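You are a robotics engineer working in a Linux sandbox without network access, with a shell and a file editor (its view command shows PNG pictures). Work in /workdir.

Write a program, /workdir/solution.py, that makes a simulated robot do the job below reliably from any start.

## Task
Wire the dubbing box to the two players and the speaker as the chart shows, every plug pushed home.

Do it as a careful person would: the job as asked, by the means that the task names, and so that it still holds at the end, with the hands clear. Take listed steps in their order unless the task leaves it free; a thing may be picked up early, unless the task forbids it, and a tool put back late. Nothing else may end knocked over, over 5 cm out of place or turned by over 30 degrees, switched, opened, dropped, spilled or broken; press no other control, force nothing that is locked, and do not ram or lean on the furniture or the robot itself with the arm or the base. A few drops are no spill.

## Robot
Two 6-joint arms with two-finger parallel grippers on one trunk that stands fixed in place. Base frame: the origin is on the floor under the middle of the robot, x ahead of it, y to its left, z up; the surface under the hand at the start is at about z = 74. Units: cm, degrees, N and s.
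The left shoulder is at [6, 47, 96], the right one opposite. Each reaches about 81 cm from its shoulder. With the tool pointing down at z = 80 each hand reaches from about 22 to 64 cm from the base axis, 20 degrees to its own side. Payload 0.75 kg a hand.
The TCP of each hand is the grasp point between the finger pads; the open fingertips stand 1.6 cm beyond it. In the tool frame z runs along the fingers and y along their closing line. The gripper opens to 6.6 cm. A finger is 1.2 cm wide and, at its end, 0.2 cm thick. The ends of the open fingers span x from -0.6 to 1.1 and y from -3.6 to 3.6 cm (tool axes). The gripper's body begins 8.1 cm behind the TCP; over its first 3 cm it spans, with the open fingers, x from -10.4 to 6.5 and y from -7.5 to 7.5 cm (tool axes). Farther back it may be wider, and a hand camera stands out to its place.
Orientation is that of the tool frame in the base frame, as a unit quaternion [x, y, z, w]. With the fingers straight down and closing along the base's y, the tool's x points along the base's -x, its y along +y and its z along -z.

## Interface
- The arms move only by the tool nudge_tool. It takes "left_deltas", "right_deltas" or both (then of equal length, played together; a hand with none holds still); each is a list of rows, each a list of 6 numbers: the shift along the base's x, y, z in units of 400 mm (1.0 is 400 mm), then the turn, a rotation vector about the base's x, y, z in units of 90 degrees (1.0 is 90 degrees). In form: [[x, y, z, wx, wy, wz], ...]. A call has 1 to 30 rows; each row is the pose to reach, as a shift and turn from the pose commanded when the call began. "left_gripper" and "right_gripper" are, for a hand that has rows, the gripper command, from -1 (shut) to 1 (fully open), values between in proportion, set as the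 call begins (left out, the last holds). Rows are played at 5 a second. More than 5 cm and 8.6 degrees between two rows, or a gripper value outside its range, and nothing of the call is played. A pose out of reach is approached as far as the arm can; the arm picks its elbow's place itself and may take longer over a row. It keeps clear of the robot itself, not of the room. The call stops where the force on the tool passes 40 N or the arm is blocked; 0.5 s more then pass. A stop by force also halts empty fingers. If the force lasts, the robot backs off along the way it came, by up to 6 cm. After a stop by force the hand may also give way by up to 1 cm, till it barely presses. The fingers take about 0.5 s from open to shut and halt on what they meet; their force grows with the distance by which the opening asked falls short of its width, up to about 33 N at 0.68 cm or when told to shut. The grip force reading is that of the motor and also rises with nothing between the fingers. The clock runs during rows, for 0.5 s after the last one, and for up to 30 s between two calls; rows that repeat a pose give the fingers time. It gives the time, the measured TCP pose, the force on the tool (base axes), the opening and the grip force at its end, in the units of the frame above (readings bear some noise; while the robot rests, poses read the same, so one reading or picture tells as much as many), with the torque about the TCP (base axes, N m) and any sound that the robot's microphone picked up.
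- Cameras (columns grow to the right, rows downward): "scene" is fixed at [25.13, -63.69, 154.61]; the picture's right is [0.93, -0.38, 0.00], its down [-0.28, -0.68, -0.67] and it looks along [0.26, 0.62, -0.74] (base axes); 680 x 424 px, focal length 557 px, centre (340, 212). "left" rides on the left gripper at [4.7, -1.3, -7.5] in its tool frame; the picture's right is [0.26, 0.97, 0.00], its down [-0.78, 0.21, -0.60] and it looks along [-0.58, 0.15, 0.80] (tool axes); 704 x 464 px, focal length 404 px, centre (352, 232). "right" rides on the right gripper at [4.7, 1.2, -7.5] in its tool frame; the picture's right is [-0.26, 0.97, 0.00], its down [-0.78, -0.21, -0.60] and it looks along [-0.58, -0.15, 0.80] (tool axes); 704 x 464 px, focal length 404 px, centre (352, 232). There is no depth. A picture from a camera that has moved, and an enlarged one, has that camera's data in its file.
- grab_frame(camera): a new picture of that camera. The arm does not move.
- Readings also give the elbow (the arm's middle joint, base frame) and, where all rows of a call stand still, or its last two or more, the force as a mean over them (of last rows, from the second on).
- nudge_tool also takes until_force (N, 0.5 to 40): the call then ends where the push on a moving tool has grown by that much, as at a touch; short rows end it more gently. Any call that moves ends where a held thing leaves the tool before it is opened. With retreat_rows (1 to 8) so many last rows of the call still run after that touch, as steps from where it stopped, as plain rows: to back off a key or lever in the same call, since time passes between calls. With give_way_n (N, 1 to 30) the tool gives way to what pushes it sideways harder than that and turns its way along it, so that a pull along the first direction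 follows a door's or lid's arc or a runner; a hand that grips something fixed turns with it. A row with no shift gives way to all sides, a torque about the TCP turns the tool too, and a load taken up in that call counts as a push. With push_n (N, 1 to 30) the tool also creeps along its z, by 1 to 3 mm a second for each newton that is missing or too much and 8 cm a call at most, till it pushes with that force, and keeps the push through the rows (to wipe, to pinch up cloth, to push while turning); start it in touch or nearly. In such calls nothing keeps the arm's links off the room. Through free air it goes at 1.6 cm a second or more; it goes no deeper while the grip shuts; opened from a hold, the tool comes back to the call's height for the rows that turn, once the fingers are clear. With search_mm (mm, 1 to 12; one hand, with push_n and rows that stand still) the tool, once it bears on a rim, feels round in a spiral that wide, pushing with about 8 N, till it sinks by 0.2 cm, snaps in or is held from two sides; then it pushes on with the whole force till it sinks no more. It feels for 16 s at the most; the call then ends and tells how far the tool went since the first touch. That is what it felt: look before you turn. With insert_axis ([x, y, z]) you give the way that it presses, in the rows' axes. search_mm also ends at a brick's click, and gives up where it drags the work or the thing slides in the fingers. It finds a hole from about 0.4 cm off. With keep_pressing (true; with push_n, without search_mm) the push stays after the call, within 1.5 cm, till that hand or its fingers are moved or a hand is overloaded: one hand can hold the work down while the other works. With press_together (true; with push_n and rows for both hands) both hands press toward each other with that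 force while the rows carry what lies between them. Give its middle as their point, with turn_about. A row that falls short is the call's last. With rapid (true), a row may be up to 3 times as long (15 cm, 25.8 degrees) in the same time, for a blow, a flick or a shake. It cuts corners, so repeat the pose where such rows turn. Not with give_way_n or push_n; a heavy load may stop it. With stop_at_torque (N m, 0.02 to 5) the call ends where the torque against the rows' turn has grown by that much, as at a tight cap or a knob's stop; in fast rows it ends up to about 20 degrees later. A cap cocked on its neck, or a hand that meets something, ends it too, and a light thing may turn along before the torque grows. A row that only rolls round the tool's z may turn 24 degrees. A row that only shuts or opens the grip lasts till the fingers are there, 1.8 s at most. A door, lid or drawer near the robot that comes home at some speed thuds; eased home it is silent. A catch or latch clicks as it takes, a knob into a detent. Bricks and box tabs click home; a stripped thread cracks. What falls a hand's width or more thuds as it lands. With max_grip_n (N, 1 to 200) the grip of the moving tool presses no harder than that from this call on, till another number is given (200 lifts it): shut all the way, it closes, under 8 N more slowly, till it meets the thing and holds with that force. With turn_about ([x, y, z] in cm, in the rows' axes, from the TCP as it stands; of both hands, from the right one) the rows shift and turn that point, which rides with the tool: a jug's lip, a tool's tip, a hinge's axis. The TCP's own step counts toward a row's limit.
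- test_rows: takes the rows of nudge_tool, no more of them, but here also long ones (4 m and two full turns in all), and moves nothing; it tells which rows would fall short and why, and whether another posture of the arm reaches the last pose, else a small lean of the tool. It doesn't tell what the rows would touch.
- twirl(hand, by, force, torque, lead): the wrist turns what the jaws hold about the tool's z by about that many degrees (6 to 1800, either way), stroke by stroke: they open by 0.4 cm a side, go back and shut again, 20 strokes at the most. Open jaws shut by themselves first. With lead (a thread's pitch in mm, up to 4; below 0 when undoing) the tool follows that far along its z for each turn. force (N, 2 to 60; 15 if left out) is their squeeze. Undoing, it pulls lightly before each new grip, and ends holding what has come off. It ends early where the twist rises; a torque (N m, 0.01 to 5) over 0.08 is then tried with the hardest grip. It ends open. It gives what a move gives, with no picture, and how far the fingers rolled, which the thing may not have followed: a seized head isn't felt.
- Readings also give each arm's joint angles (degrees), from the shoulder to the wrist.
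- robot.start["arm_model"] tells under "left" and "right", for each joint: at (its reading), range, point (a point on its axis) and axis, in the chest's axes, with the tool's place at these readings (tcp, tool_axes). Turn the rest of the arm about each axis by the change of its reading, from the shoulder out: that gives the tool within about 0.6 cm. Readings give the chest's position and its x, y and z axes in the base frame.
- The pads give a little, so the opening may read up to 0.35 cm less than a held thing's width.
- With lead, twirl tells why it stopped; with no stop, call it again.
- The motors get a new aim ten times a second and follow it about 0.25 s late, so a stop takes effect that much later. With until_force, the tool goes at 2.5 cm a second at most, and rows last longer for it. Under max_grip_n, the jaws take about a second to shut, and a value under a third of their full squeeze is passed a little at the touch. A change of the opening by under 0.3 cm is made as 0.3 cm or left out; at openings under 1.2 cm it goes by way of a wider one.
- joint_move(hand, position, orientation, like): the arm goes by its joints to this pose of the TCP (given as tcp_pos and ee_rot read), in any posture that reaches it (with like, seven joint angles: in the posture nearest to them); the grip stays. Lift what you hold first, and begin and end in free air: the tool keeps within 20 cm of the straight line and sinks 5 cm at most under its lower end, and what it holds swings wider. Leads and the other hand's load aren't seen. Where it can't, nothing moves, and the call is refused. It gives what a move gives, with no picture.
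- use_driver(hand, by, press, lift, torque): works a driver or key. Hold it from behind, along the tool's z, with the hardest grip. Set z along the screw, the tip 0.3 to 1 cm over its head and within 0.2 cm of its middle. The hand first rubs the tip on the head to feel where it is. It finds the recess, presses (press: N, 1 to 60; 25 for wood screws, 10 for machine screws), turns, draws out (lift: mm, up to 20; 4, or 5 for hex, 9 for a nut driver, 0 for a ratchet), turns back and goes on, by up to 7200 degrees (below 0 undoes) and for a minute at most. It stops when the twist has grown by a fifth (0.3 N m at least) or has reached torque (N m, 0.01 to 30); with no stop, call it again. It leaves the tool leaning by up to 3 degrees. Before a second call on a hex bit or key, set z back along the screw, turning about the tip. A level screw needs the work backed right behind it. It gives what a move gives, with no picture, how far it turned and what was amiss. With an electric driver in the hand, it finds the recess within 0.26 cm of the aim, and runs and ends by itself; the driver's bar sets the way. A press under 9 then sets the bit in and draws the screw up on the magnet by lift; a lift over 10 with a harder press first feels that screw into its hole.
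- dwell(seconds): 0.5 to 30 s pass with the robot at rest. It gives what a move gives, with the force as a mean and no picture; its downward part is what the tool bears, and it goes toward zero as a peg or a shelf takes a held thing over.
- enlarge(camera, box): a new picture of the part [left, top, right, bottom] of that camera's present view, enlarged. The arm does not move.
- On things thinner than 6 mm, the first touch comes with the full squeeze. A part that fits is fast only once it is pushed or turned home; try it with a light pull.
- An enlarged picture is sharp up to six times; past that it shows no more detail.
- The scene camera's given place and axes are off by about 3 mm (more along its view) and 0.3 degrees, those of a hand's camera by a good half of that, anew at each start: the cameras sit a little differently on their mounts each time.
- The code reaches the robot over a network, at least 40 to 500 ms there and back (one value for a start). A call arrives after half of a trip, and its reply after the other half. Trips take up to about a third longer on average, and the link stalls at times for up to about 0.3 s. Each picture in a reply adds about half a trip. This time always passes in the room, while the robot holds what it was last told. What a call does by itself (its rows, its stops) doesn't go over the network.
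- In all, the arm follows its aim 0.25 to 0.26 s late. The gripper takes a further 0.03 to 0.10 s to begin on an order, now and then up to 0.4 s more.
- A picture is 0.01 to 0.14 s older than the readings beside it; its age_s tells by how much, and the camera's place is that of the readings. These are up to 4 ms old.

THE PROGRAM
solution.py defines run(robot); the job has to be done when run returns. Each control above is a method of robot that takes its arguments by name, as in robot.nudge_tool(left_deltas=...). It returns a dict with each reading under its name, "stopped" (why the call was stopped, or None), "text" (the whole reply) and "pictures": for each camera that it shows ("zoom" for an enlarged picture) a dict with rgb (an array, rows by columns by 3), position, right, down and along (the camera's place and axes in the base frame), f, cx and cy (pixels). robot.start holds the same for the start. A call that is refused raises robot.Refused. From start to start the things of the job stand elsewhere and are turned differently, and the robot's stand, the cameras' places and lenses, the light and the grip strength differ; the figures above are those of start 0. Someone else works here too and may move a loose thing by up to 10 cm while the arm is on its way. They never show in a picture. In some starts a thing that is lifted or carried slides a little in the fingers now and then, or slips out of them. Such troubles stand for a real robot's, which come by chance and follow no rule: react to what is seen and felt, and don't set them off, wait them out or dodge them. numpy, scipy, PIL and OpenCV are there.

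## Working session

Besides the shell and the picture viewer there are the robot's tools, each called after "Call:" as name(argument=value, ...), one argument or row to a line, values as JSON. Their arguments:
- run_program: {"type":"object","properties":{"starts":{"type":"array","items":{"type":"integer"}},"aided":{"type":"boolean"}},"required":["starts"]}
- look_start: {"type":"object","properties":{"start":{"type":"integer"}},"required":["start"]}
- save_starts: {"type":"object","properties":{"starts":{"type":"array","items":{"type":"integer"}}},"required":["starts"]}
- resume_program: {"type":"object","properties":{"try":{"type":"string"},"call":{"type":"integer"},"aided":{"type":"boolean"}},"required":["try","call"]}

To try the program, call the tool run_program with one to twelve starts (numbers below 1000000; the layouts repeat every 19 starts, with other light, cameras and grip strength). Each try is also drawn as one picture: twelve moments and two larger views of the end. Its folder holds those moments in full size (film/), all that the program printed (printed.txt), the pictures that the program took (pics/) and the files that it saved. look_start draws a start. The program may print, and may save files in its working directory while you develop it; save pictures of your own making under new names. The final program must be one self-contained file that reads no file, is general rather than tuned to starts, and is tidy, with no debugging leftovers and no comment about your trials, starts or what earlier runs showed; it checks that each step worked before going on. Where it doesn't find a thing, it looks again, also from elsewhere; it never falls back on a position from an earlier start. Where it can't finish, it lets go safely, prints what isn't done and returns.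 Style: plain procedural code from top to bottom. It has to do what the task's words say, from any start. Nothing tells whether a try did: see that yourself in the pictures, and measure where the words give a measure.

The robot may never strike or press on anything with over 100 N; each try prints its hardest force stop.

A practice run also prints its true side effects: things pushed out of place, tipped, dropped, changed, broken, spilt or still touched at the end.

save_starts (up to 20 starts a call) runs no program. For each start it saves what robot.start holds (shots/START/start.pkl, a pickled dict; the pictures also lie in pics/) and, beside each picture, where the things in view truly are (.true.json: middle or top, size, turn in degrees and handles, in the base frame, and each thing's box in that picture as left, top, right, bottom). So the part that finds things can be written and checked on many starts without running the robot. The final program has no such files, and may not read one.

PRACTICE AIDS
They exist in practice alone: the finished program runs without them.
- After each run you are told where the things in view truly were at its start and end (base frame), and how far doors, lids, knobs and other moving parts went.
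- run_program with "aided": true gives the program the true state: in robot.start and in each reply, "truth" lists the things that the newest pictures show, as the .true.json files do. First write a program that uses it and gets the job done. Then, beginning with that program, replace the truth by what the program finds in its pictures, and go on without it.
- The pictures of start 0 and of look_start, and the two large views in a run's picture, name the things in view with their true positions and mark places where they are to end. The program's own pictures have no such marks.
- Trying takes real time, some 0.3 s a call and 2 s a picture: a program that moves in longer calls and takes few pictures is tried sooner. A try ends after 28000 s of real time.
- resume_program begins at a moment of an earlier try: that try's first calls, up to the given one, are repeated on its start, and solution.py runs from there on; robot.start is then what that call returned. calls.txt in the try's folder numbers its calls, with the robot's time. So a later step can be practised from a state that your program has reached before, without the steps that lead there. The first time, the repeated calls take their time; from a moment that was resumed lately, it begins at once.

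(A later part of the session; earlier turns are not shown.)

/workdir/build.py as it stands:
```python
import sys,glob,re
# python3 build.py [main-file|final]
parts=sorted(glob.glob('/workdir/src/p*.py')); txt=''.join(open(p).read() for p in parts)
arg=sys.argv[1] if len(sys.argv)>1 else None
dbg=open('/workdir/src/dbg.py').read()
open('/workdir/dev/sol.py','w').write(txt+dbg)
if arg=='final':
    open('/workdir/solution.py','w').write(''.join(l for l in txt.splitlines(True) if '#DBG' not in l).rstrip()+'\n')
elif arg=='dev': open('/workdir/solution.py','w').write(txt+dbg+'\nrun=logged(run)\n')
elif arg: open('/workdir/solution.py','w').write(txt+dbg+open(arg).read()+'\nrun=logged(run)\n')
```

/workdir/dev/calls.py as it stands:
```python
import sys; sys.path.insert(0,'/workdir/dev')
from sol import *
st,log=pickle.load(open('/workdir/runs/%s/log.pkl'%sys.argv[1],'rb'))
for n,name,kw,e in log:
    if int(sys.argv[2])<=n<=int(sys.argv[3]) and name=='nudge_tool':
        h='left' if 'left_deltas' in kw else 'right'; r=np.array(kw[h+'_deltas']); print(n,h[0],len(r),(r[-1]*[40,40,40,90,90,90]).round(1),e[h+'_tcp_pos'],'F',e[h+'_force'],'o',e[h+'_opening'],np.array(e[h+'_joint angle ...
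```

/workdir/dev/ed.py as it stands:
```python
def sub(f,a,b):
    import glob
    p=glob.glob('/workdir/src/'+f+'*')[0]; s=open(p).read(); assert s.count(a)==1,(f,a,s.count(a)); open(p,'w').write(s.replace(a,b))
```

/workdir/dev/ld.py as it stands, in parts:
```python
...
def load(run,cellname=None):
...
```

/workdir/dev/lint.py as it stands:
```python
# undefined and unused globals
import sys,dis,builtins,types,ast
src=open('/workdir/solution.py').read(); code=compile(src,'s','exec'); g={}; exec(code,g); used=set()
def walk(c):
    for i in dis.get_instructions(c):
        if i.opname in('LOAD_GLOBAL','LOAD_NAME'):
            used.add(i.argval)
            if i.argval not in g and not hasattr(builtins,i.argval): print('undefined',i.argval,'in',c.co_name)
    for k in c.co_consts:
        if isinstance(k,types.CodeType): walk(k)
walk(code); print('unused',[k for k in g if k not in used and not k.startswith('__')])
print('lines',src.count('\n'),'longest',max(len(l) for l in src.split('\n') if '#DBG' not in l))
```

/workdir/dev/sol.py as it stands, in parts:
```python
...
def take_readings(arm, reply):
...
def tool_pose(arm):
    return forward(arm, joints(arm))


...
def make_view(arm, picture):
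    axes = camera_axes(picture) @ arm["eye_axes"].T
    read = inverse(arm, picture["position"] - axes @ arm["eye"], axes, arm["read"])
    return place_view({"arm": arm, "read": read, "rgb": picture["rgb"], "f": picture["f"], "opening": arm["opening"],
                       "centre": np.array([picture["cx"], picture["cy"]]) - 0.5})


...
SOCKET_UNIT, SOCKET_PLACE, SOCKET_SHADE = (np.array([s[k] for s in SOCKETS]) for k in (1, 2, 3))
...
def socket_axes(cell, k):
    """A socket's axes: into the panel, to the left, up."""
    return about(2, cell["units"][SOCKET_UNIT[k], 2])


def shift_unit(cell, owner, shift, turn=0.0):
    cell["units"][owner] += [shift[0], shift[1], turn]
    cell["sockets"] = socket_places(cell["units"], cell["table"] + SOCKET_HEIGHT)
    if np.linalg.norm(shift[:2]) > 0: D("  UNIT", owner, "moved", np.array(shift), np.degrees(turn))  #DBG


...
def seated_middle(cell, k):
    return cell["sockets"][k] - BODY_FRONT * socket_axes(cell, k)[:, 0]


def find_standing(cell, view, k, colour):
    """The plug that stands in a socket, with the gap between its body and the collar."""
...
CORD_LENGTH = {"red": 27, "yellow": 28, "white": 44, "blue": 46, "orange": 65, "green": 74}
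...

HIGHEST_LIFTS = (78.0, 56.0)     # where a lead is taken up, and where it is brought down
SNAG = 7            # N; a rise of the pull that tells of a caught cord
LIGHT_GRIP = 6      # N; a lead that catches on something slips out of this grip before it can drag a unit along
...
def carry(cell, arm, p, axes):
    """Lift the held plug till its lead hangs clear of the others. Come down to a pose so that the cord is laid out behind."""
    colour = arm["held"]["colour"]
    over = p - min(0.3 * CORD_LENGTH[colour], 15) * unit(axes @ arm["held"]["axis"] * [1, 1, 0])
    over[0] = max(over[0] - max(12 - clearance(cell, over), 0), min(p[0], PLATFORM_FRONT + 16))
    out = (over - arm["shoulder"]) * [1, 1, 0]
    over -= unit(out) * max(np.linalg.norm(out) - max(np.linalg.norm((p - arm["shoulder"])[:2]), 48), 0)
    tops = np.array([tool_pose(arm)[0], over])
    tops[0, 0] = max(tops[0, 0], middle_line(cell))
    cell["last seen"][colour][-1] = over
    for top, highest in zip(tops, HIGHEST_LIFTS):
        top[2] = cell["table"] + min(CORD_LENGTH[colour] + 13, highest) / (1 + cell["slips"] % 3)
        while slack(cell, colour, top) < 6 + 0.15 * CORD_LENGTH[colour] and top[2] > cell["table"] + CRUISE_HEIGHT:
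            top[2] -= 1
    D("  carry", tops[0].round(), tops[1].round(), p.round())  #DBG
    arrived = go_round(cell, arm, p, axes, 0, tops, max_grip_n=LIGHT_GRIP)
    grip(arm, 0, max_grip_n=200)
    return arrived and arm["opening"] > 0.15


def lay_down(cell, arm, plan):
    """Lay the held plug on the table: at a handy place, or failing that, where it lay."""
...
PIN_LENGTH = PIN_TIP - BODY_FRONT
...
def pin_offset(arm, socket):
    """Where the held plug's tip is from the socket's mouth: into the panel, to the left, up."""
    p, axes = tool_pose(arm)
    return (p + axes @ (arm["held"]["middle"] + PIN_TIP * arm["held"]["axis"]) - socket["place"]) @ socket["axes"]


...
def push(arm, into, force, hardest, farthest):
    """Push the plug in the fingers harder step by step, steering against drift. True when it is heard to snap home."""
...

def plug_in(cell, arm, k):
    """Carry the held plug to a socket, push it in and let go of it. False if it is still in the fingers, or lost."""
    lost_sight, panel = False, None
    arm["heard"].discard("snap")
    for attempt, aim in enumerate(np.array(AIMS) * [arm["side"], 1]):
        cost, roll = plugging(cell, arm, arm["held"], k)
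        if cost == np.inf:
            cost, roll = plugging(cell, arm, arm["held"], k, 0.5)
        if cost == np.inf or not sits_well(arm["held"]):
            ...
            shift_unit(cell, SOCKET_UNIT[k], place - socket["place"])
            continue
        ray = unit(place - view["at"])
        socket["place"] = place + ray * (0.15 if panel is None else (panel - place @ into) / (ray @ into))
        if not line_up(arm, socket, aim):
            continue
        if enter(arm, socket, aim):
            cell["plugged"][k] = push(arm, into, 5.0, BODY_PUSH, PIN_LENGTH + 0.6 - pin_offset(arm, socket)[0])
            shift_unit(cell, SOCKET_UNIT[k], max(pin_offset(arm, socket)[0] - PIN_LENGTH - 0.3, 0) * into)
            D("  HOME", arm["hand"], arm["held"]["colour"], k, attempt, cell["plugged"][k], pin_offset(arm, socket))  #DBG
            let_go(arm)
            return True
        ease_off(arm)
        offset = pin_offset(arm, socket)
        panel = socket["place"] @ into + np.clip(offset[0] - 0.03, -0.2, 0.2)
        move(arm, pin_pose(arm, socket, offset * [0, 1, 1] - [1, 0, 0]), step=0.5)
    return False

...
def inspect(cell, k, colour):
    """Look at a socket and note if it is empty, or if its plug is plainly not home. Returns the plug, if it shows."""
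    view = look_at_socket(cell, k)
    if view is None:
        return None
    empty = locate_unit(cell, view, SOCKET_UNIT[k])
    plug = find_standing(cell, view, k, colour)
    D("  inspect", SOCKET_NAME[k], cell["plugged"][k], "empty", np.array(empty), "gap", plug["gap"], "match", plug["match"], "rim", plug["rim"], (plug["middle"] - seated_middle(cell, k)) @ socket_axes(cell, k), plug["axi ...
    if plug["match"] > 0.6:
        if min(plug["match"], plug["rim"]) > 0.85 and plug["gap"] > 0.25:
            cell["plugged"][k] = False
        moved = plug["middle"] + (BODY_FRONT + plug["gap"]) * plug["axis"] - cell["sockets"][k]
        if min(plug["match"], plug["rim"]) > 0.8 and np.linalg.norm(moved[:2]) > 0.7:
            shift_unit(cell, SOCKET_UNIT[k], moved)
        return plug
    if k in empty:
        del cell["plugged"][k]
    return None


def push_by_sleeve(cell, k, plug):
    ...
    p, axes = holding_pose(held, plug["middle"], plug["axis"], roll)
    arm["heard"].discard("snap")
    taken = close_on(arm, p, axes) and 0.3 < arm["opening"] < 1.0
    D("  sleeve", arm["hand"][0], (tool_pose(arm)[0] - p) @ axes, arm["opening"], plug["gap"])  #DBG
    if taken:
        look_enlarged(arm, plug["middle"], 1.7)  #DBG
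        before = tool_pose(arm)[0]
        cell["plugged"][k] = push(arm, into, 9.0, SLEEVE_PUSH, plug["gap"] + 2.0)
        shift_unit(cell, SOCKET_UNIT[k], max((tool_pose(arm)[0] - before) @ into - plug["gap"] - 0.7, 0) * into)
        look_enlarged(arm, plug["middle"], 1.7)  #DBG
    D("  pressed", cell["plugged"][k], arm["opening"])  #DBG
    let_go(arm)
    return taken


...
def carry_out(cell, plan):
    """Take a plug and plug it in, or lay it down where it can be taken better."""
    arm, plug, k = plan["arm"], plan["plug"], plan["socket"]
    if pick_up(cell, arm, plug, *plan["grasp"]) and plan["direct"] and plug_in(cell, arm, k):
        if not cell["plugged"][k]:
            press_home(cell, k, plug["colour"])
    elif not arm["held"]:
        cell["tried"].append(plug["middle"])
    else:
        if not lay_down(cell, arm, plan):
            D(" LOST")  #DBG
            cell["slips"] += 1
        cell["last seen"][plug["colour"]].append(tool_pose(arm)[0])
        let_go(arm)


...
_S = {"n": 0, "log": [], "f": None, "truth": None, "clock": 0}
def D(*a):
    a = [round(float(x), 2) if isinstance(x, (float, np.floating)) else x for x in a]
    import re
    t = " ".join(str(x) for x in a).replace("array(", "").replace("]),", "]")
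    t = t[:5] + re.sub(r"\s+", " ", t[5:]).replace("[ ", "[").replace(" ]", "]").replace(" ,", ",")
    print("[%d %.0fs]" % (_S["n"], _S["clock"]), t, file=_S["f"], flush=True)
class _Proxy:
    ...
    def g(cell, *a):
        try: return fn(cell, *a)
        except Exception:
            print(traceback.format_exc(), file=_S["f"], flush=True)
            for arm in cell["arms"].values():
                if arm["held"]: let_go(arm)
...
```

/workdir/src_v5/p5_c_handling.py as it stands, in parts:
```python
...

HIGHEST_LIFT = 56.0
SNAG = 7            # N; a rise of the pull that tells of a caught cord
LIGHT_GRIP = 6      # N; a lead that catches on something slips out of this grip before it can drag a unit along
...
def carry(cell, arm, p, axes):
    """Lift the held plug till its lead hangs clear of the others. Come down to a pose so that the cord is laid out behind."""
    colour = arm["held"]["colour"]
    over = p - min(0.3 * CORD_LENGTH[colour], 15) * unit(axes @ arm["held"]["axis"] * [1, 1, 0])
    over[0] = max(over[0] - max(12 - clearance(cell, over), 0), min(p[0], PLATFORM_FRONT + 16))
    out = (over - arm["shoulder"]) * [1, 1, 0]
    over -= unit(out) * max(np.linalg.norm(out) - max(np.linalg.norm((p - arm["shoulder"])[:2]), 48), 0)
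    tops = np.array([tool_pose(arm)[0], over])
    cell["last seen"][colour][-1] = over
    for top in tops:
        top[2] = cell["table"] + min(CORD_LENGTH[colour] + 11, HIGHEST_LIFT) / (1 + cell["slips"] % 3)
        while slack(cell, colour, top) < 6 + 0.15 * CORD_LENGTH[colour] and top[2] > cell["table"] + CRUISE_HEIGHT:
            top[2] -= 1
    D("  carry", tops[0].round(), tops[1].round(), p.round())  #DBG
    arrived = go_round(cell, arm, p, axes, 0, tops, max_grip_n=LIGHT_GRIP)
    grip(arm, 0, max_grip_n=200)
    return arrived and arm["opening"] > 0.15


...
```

```bash
cd /workdir; sed -n '/^def fit_lying/,/^def measure_held/p' src/p4_plugs.py; grep -n "^def " src/p4_plugs.py src/p3_room.py
```

```text
def fit_lying(cell, sights, colour, middle, axis):
    """Fit a plug that lies flat on the table or, where that fits badly, one that is propped up."""
    height = cell["table"] + BODY_RADIUS
    flat = fit_plug(sights, colour, middle, axis, lambda m, a: [(m[2] - height) / 0.2, a[2] / 0.06])
    if flat["match"] > 0.85:
        return flat
    propped = fit_plug(sights, colour, flat["middle"], flat["axis"], lambda m, a: [m[2] - height - 0.5, a[2] / 0.3])
    return propped if propped["match"] > flat["match"] + 0.1 and propped["middle"][2] > height else flat


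def find_lying(cell, view, colour):
    """The plugs of one colour that lie on the table, or hang low over it, in a picture; the surest first."""
    share, sights = colour_share(cell, view, colour), [(view, colour_signal(view, colour)[0])]
    thick = half_widths(share)
    rows, columns = np.nonzero((thick > 2) & (thick >= cv2.dilate(thick, np.ones((5, 5)))))
    spots = table_points(cell, view, np.stack([columns, rows], 1), BODY_RADIUS)
    radius = thick[rows, columns] * ((spots - view["at"]) @ view["axes"][:, 2]) / view["f"]
    likely = (radius > 0.34) & (radius < 1.4) & (unit(spots - view["at"])[:, 2] < -0.55) & in_sight(cell, view, spots)
    grid = np.meshgrid(np.radians(np.arange(0, 360, 10)), np.linspace(-1, 1.25, 10), [-0.25, 0, 0.25])
    headings, along, aside = (g.ravel() for g in grid)
    shifts = (about(2, headings) @ np.stack([along, aside, 0 * along], 1)[..., None])[..., 0]
    tried, guesses = [], []
    for spot in spots[likely][np.argsort(np.abs(radius[likely] - BODY_RADIUS))]:
        if len(tried) < 60 and all(np.linalg.norm(spot - other) > 0.7 for other in tried):
            tried.append(spot)
            for lift in (0, 1.5, 3):
                middles = spot + lift * (view["at"] - spot) / (view["at"] - spot)[2] + shifts
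                scores = plug_likeness(view, share, middles, level(headings)) - 0.025 * lift
                best = np.argmax(scores)
                guesses.append((scores[best], spot + shifts[best], middles[best], level(headings[best])))
    plugs, tried = [], []
    for score, spot, middle, axis in sorted(guesses, key=lambda guess: -guess[0]):
        if score > 0.45 and len(tried) < 8 and all(np.linalg.norm(spot - other) > 1.1 for other in tried):
            tried.append(spot)
            fits = [fit_lying(cell, sights, colour, *pose) for pose in ((middle, axis), reversed_plug(middle, axis))]
            for fit in fits:
                fit["sureness"] = (fit["match"] + plug_likeness(view, share, fit["middle"][None], fit["axis"][None])[0]) / 2
            plug = max(fits, key=lambda fit: fit["sureness"])
            if plug["sureness"] > 0.6 and all(np.linalg.norm(plug["middle"] - p["middle"]) > 1.1 for p in plugs):
                plugs.append(plug)
    return sorted(plugs, key=lambda plug: -plug["sureness"])


def lead_mask(cell, view):
    """Where a picture shows any of the leads."""
    return np.max([colour_share(cell, view, colour) for colour in COLOURS], 0)


def clutter(view, mask, spot, axis, near):
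    """How much of the places where the fingertips would come down beside a spot is taken by leads."""
    along, aside = np.meshgrid(np.linspace(-0.5, 0.5, 7), np.outer([1, -1], near + np.linspace(0, 0.5, 4)))
    points = spot + along[..., None] * axis + aside[..., None] * unit(np.cross(axis, view["at"] - spot))
    return sample(mask, project(view, points)).mean()


def trace_cord(cell, view, colour, start, heading):
    """Points along a cord, a centimetre apart, from a start on it as far as the picture shows it."""
    share = cv2.GaussianBlur(colour_share(cell, view, colour), (0, 0), 1.5)
    kinks, bends = (g.ravel() for g in np.meshgrid(np.linspace(-0.45, 0.45, 19), np.linspace(-0.35, 0.35, 11)))
    turns = kinks[:, None] + bends[:, None] * np.arange(14) / 4
    points = [table_points(cell, view, project(view, start), CORD_RADIUS + 0.1)]
    while len(points) < 45:
        arcs = points[-1] + np.cumsum(level(heading + turns), 1) / 4
        scores = sample(share, project(view, arcs)).mean(1) - 0.3 * np.abs(kinks) - 0.3 * np.abs(bends)
        best = np.argmax(scores)
        if scores[best] < 0.25:
            break
        points.append(arcs[best, 3])
        heading += turns[best, 3]
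    return np.array(points)


def seated_middle(cell, k):
    return cell["sockets"][k] - BODY_FRONT * socket_axes(cell, k)[:, 0]


def find_standing(cell, view, k, colour):
    """The plug that stands in a socket, with the gap between its body and the collar."""
    view["light collar"] = SOCKET_SHADE[k] > 0      # a white plug's front doesn't show against it
    signal, grey = colour_signal(view, colour)
    axes, home = socket_axes(cell, k), seated_middle(cell, k)

    def prior(middle, axis):
        return np.r_[(middle - home)[2] / 0.25, axis @ axes[:, 1:] / [0.15, 0.06]]

    plug = best_fit([(view, signal)], colour, prior, [(home + axes @ [into, aside, 0], axes[:, 0])
                                                      for aside in (0, 0.5, -0.5) for into in (0, -0.6, 0.6, -1.2, 1.3)])
    gaps = np.arange(-0.3, 1.5, 0.025)
    eye = (view["at"] - plug["middle"]) @ axes
    angles = np.arctan2(eye[2], eye[1]) + np.linspace(-1.4, 1.4, 41)
    spokes = np.stack([np.cos(angles), np.sin(angles)], 1) @ axes[:, 1:].T
    centres = plug["middle"] + (BODY_FRONT + gaps)[:, None, None] * plug["axis"]
    inner, outer = (sample(grey, project(view, centres + (COLLAR_RADIUS + d) * spokes)) for d in (-0.06, 0.06))
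    rim = np.tanh(SOCKET_SHADE[k] * np.log((inner + 8) / (outer + 8)) / 0.35).mean(1)
    deeper = 0.1 * (view["light collar"] and colour != "white")     # a light collar's rim reads so much deeper than its face
    return dict(plug, gap=gaps[np.argmax(ndimage.gaussian_filter1d(rim, 1.5))] - deeper, rim=rim.max())


def measure_held(arm):
src/p4_plugs.py:14:def white_balance(views):
src/p4_plugs.py:21:def colour_signal(view, colour):
src/p4_plugs.py:37:def table_points(cell, view, pixels, height=0.0):
src/p4_plugs.py:43:def in_sight(cell, view, points):
src/p4_plugs.py:61:def colour_share(cell, view, colour):
src/p4_plugs.py:76:def half_widths(share):
src/p4_plugs.py:81:def plug_outline(middle, axis, eye):
src/p4_plugs.py:103:def outline_edges(view, signal, colour, middle, axis, reach):
src/p4_plugs.py:129:def fit_plug(sights, colour, middle, axis, prior, reaches=(0.3, 0.2, 0.12, 0.08)):
src/p4_plugs.py:159:def best_fit(sights, colour, prior, guesses):
src/p4_plugs.py:169:def plug_likeness(view, share, middles, axes):
src/p4_plugs.py:185:def reversed_plug(middle, axis):
src/p4_plugs.py:190:def fit_lying(cell, sights, colour, middle, axis):
src/p4_plugs.py:200:def find_lying(cell, view, colour):
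src/p4_plugs.py:233:def lead_mask(cell, view):
src/p4_plugs.py:238:def clutter(view, mask, spot, axis, near):
src/p4_plugs.py:245:def trace_cord(cell, view, colour, start, heading):
src/p4_plugs.py:262:def seated_middle(cell, k):
src/p4_plugs.py:266:def find_standing(cell, view, k, colour):
src/p4_plugs.py:288:def measure_held(arm):
src/p4_plugs.py:310:def caught_cord(cell, view, held):
src/p3_room.py:16:def hand_points(opening):
src/p3_room.py:27:def outside(*gaps):
src/p3_room.py:33:def room_from_robot(arm, points):
src/p3_room.py:40:def room_from_units(cell, points):
src/p3_room.py:53:def room(cell, arm, postures, points):
src/p3_room.py:60:def awkwardness(cell, arm, p, axes, points=None, margin=0.4):
src/p3_room.py:72:def place_tcp(arm, postures, places):
src/p3_room.py:84:def raised(arm, q, place):
src/p3_room.py:94:def route(arm, stops, step):
src/p3_room.py:105:def travel(cell, arm, p, axes, opening):
src/p3_room.py:114:def go_round(cell, arm, p, axes, opening, tops=None, **options):
src/p3_room.py:145:def park(cell, arm):
src/p3_room.py:150:def parking_pose(arm):
src/p3_room.py:154:def middle_line(cell):
src/p3_room.py:159:def vantage(cell, arm, spot, distance, heading, lean, opening):
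```

```bash
cd /workdir; python3 dev/calls.py 029_start2149 466 475 | cut -c1-220; sed -n '/^def raised/,/^def vantage/p' src/p3_room.py
```

```text
466 l 3 [ 0.3  0.   0.   0.2 -0.1 -0.4] [49.68, 14.79, 79.03] F [-15.7, 6.1, 4.9] o 1.18 [ 45  41   0  86 -37  41  81]
467 l 3 [ 0.6  0.6  0.2  0.3 -0.6  0.4] [49.78, 14.82, 78.99] F [-16.0, 2.6, 4.0] o 1.18 [ 45  41   0  86 -37  41  80]
468 l 3 [ 0.7  0.6  0.3  0.5 -0.5  0.1] [50.01, 14.78, 78.99] F [-16.5, 2.1, 1.6] o 1.18 [ 45  42   0  85 -37  42  80]
469 l 3 [ 0.9  0.7  0.3  0.7 -0.6  0. ] [50.67, 15.16, 78.97] F [-19.1, 3.3, 0.2] o 1.18 [ 44  42   0  85 -38  41  80]
470 l 3 [ 0.5 -0.   0.2  0.2 -0.9 -1. ] [52.3, 16.82, 79.02] F [-15.8, 5.7, -2.8] o 1.18 [ 42  42   0  85 -39  41  79]
471 l 2 [-2.  -1.5 -0.9 -0.2  1.8 -1.5] [52.31, 16.78, 78.99] F [0.1, -0.9, 0.1] o 1.18 [ 42  42   0  85 -39  41  79]
472 l 2 [0. 0. 0. 0. 0. 0.] [52.43, 16.71, 79.05] F [3.6, -2.2, -1.1] o 2.27 [ 42  42   0  85 -39  40  79]
473 l 6 [-1.5 -0.6  4.2 -0.5 -0.5 -0.7] [51.27, 16.13, 82.8] F [7.9, -6.3, -3.7] o 2.27 [ 43  37   0  86 -37  44  77]
475 l 6 [-0.3 -1.9  0.7 -4.1 16.8  1.5] [50.41, 13.92, 84.36] F [-10.3, 7.8, 0.3] o 5.47 [ 40  41   0  71 -12  59  57]
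def raised(arm, q, place):
    """The posture with the TCP at another place. The tool keeps its axes if the arm reaches so, else the wrist yields."""
    upright = np.clip(q + wrap(inverse(arm, place, forward(arm, q)[1]) - q), JOINT_LOW + 0.1, JOINT_HIGH - 0.1)
    if upright[2] > JOINT_LOW[2] + 0.2:
        return place_tcp(arm, [upright], place)[0]
    swing, _, _, twist, most, spin = upright
    postures = place_tcp(arm, [[swing, 0, np.pi / 2 - bend / 3, twist, bend, spin] for bend in np.linspace(most, 0.5, 6)], place)
    return next((posture for posture in postures if posture[2] > JOINT_LOW[2] + 0.15), postures[-1])


def route(arm, stops, step):
    """Postures from stop to stop: the TCP goes straight and the wrist's joints turn evenly."""
    path = [stops[0]]
    for first, last in zip(stops, stops[1:]):
        ends = forward(arm, np.array([first, last]))[0]
        count = int(np.ceil(max(np.linalg.norm(ends[1] - ends[0]) / step, np.abs(last - first).max() / 0.125) - 0.02))
        if count:
            path += list(place_tcp(arm, np.linspace(first, last, count + 1), np.linspace(*ends, count + 1))[1:])
    return np.array(path + [stops[-1]] * (len(path) == 1))


def travel(cell, arm, p, axes, opening):
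    """Bring the tool to a pose by a way that keeps clear of everything, with the other arm out of the way."""
    for other in cell["arms"].values():
        if other is not arm and not other["parked"] and not park(cell, other):
            return False
    arm["parked"] = False
    return go_round(cell, arm, p, axes, opening)


def go_round(cell, arm, p, axes, opening, tops=None, **options):
    """Go up, across and down to a pose; tops are the least high places at which the way across begins and ends."""
    ends = np.array([joints(arm), inverse(arm, p, axes)])
    places = forward(arm, ends)[0]
    points = hand_points(max(arm["opening"], opening or 0))
    if arm["held"]:
        points = np.vstack([points, arm["held"]["middle"] + PIN_TIP * arm["held"]["axis"]])
    at_ends = np.minimum(room(cell, arm, ends, points), 2.0) - 0.2
    cruise = cell["table"] + CRUISE_HEIGHT * (np.linalg.norm((places[1] - places[0])[:2]) > 7)
    ways = []
    for lift, back in sorted(product((0, 4, 8, 13, 20), (0, 3, 7, 12)), key=lambda way: 1.3 * way[0] + way[1]):
        via = np.array(places if tops is None else tops)
        via[:, 2] = np.maximum(via[:, 2], cruise + lift)
        via[:, 0] += np.clip(middle_line(cell) - via[:, 0], -back, back)
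        stops = [ends[0], raised(arm, ends[0], via[0]), raised(arm, ends[1], via[1]), ends[1]]
        path = route(arm, stops, 2.5 if arm["held"] else 3.8)
        gone = np.linalg.norm(forward(arm, path)[0][:, None] - places, axis=-1)
        wanted = np.minimum((at_ends + 0.15 * gone).min(1), 2.0)
        ways.append((np.min(room(cell, arm, path, points) - wanted), path))
        if ways[-1][0] > 0:
            break
    spare, path = max(ways, key=lambda way: way[0])
    if len(ways) > 1: D("   way", len(ways), lift, back, spare)  #DBG
    if spare < -1.5 or not follow(arm, path, opening=opening, **options):
        return False
    if np.linalg.norm(tool_pose(arm)[0] - p) > 2:
        D("   off", tool_pose(arm)[0] - p)  #DBG
        move(arm, (p, axes))
    return np.linalg.norm(tool_pose(arm)[0] - p) < 2.5


def park(cell, arm):
    arm["parked"] = go_round(cell, arm, *parking_pose(arm), None)
    return arm["parked"]


def parking_pose(arm):
    return arm["shoulder"] + [22, -7 * arm["side"], 6], tool_frame(0, 0)


def middle_line(cell):
    """The x half way between the robot's platform and the units."""
    return (PLATFORM_FRONT + cell["units"][2, 0]) / 2


def vantage(cell, arm, spot, distance, heading, lean, opening):
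```

```bash
cd /workdir; sed -n '/^def best_fit/,/^def plug_likeness/p' src/p4_plugs.py; PYTHONPATH=dev python3 - <<'E'
from ed import *
sub('p5_c','''HIGHEST_LIFTS = (78.0, 56.0)     # where a lead is taken up, and where it is brought down
''','''HIGHEST_LIFT = 56.0
''')
sub('p5_c','''    for top, highest in zip(tops, HIGHEST_LIFTS):
        top[2] = cell["table"] + min(CORD_LENGTH[colour] + 13, highest) / (1 + cell["slips"] % 3)
''','''    for top in tops:
        top[2] = cell["table"] + min(CORD_LENGTH[colour] + 11, HIGHEST_LIFT) / (1 + cell["slips"] % 3)
''')
sub('p7','''    else:
        if not lay_down(cell, arm, plan):
            D(" LOST")  #DBG
            cell["slips"] += 1
''','''    else:
        cell["slips"] += plan["direct"]
        if not lay_down(cell, arm, plan):
            D(" LOST")  #DBG
            cell["slips"] += not plan["direct"]
''')
sub('p6','''def plug_in(cell, arm, k):''','''def note_slide(cell, k, beyond):
    """A unit slides along under a hard push. Correct its place by how far the plug went beyond home, and aside."""
    shift = [max(beyond[0], 0), beyond[1] * (abs(beyond[1]) > 0.5), 0]
    shift_unit(cell, SOCKET_UNIT[k], socket_axes(cell, k) @ shift)


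def plug_in(cell, arm, k):''')
sub('p6','''            shift_unit(cell, SOCKET_UNIT[k], max(pin_offset(arm, socket)[0] - PIN_LENGTH - 0.3, 0) * into)
''','''            note_slide(cell, k, pin_offset(arm, socket) - [PIN_LENGTH + 0.3, 0, 0])
''')
sub('p6','''        shift_unit(cell, SOCKET_UNIT[k], max((tool_pose(arm)[0] - before) @ into - plug["gap"] - 0.7, 0) * into)
''','''        note_slide(cell, k, (tool_pose(arm)[0] - before - (plug["gap"] + 0.7) * into) @ socket_axes(cell, k))
''')
E
grep -h "HOME" runs/02[479]_*/dbg.txt | awk '{print $(NF-1), $(NF-5)}' | sort -n | awk '{a[NR]=$0} END{for(i=1;i<=8;i++)print a[i]; print "..."; for(i=NR-10;i<=NR;i++)print a[i]; print NR}'
```

```text
def best_fit(sights, colour, prior, guesses):
    """Fit a plug from one guessed (middle, axis) after another till it fits well."""
    best = {"match": -1}
    for middle, axis in guesses:
        if best["match"] < 0.9:
            plug = fit_plug(sights, colour, middle, axis, prior, (0.4, 0.3, 0.2, 0.12, 0.08, 0.06))
            best = plug if plug["match"] > best["match"] + 0.02 else best
    return best


def plug_likeness(view, share, middles, axes):
-0.53 7
-0.39 6
-0.15 2
-0.14 11
-0.14 2
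-0.14 2
-0.13 2
-0.12 0
...
0.31 4
0.56 0
0.73 0
0.78 0
0.81 0
0.83 0
1. 0
1.2 0
1.22 0
1.46 0
1.64 0
341
```

```bash
cd /workdir; PYTHONPATH=dev python3 - <<'E'
from ed import *
sub('p4','''def find_standing(cell, view, k, colour):
    """The plug that stands in a socket, with the gap between its body and the collar."""''','''def find_standing(cell, view, k, colour, asides=(0, 0.5, -0.5)):
    """The plug that stands in a socket, with the gap between its body and the collar. It is sought so far aside."""''')
sub('p4','for aside in (0, 0.5, -0.5) for into','for aside in asides for into')
sub('p6','''    plug = find_standing(cell, view, k, colour)
    D("  inspect"''','''    plug = find_standing(cell, view, k, colour)
    if plug["match"] < 0.6 and k not in empty and colour != "white":
        plug = find_standing(cell, view, k, colour, (1.1, -1.1, 1.8, -1.8))
    D("  inspect"''')
E
python3 build.py dev; cat dev/insp.py | head -30; grep -h "inspect" runs/02[4789]_*/dbg.txt | awk '{for(i=1;i<=NF;i++) if($i=="match" && $(i+1)<0.7) print}' | cut -c1-150
```

```text
import sys,glob,re
rows=[]
for f in sorted(sum([glob.glob('/workdir/runs/%s*/dbg.txt'%r) for r in sys.argv[1:]],[])):
    for l in open(f):
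        m=re.search(r'^\[(\d+).*inspect (.*) (True|False) empty.*gap (\S+) match (\S+) rim (\S+)',l)
        if m: rows.append((m[3],float(m[4]),float(m[5]),float(m[6]),f.split('/')[-2]+':'+m[1],m[2]))
print(len(rows))
F=[r for r in rows if r[0]=='False']; print('not snapped', [(r[1],min(r[2:4])) for r in sorted(F)])
for r in rows:
    if r[0]=='True' and (abs(r[1])>0.12 or min(r[2:4])<0.85): print(r)
[544 785s]   inspect video RIGHT False empty [9 11] gap -0.3 match 0.33 rim 0.96 [-0.21 0.08 0.24] [1. 0.02 0.05]
[476 854s]   inspect speaker INPUT False empty [] gap 0.5 match 0.33 rim 0.17 [-0.17 1.36 0.03] [0.94 0.34 -0.01]
[384 738s]   inspect speaker INPUT False empty [] gap 0.73 match 0.62 rim 0.96 [-0.15 1.77 -0.16] [1. 0.02 0.02]
```

```bash
cd /workdir; cat > dev/t30.py <<'E'
import sys,pickle,time; sys.path.insert(0,'dev')
from sol import *
import sol; sol._S['f']=sys.stdout
run='029_start2149'; n=476
cell=pickle.load(open('runs/%s/cell_476.pkl'%run,'rb')); s,log=pickle.load(open('runs/%s/log.pkl'%run,'rb'))
e=[x for x in log if x[0]==n and x[1]!='keep'][0][3]
arm=cell['arms']['left']; take_readings(arm,e); p=dict(e['pictures']['left']); p['rgb']=cv2.imdecode(p['rgb'],1)[:,:,::-1]
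view=make_view(arm,p)
for a in ((0,.5,-.5),(1.1,-1.1,1.8,-1.8),(2.5,3.2)):
    t=time.time(); g=find_standing(cell,view,0,'green',a); print(g['match'],g['gap'],g['rim'],(g['middle']-seated_middle(cell,0))@socket_axes(cell,0),g['axis']@socket_axes(cell,0),time.time()-t)
print(cell['units'])
c0=pickle.load(open('runs/%s/cell_45.pkl'%run,'rb')); print(c0['units'])
print([ (t['name'],t.get('centre'),t.get('yaw')) for t in s['truth'] if 'plug' not in t['name'] and 'lead' not in t['name']])
print([ (t['name'],t.get('centre'),t.get('yaw')) for t in e['truth'] if 'plug' not in t['name'] and 'lead' not in t['name']])
E
python3 dev/t30.py
```

```text
Traceback (most recent call last):
  File "/workdir/dev/t30.py", line 7, in <module>
    arm=cell['arms']['left']; take_readings(arm,e); p=dict(e['pictures']['left']); p['rgb']=cv2.imdecode(p['rgb'],1)[:,:,::-1]
                              ~~~~~~~~~~~~~^^^^^^^
  File "/workdir/dev/sol.py", line 130, in take_readings
    read = np.array(reply[hand + "_joint angles"])[[0, 1, 3, 4, 5, 6]]
                    ~~~~~^^^^^^^^^^^^^^^^^^^^^^^^
KeyError: 'left_joint angles'
```

```bash
cd /workdir; sed -i 's/ take_readings(arm,e);//' dev/t30.py; python3 dev/t30.py
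```

```text
0.5833333333333334 0.4000000000000007 0.9879777700507627 [-0.03  1.66 -0.15] [ 1.    0.01 -0.02] 0.3292360305786133
1.0 0.3000000000000006 0.9884737795646501 [ 0.04  1.71 -0.25] [ 1.   -0.06  0.06] 0.027211427688598633
1.0 0.3250000000000006 0.9881823829539603 [ 0.04  1.72 -0.28] [ 1.   -0.05  0.06] 0.02558422088623047
[[ 55.08  15.98   0.19]
 [ 56.63  -2.85   0.  ]
 [ 56.7  -23.09   0.01]
 [ 56.86 -47.06   0.01]]
[[ 52.89  15.57   0.19]
 [ 56.63  -2.85   0.  ]
 [ 56.7  -23.09   0.01]
 [ 56.86 -47.06   0.01]]
[]
[]
```

```bash
cd /workdir; PYTHONPATH=dev python3 - <<'E'
from ed import *
sub('p6','''    if plug["match"] < 0.6 and k not in empty and colour != "white":
        plug = find_standing(cell, view, k, colour, (1.1, -1.1, 1.8, -1.8))
''','''    if plug["match"] < 0.75 and k not in empty and colour != "white":
        plug = max(plug, find_standing(cell, view, k, colour, (1.1, -1.1, 1.8, -1.8)), key=lambda fit: fit["match"])
''')
E
python3 build.py final; python3 dev/lint.py; wc solution.py; grep -n "D(\|DBG\|SAVE\|TRUE(\|traceback" solution.py; python3 -c "import solution"; rm -rf src_v6; cp -r src src_v6
```

```text
unused ['run']
lines 1809 longest 138
 1809 12244 92950 solution.py
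```

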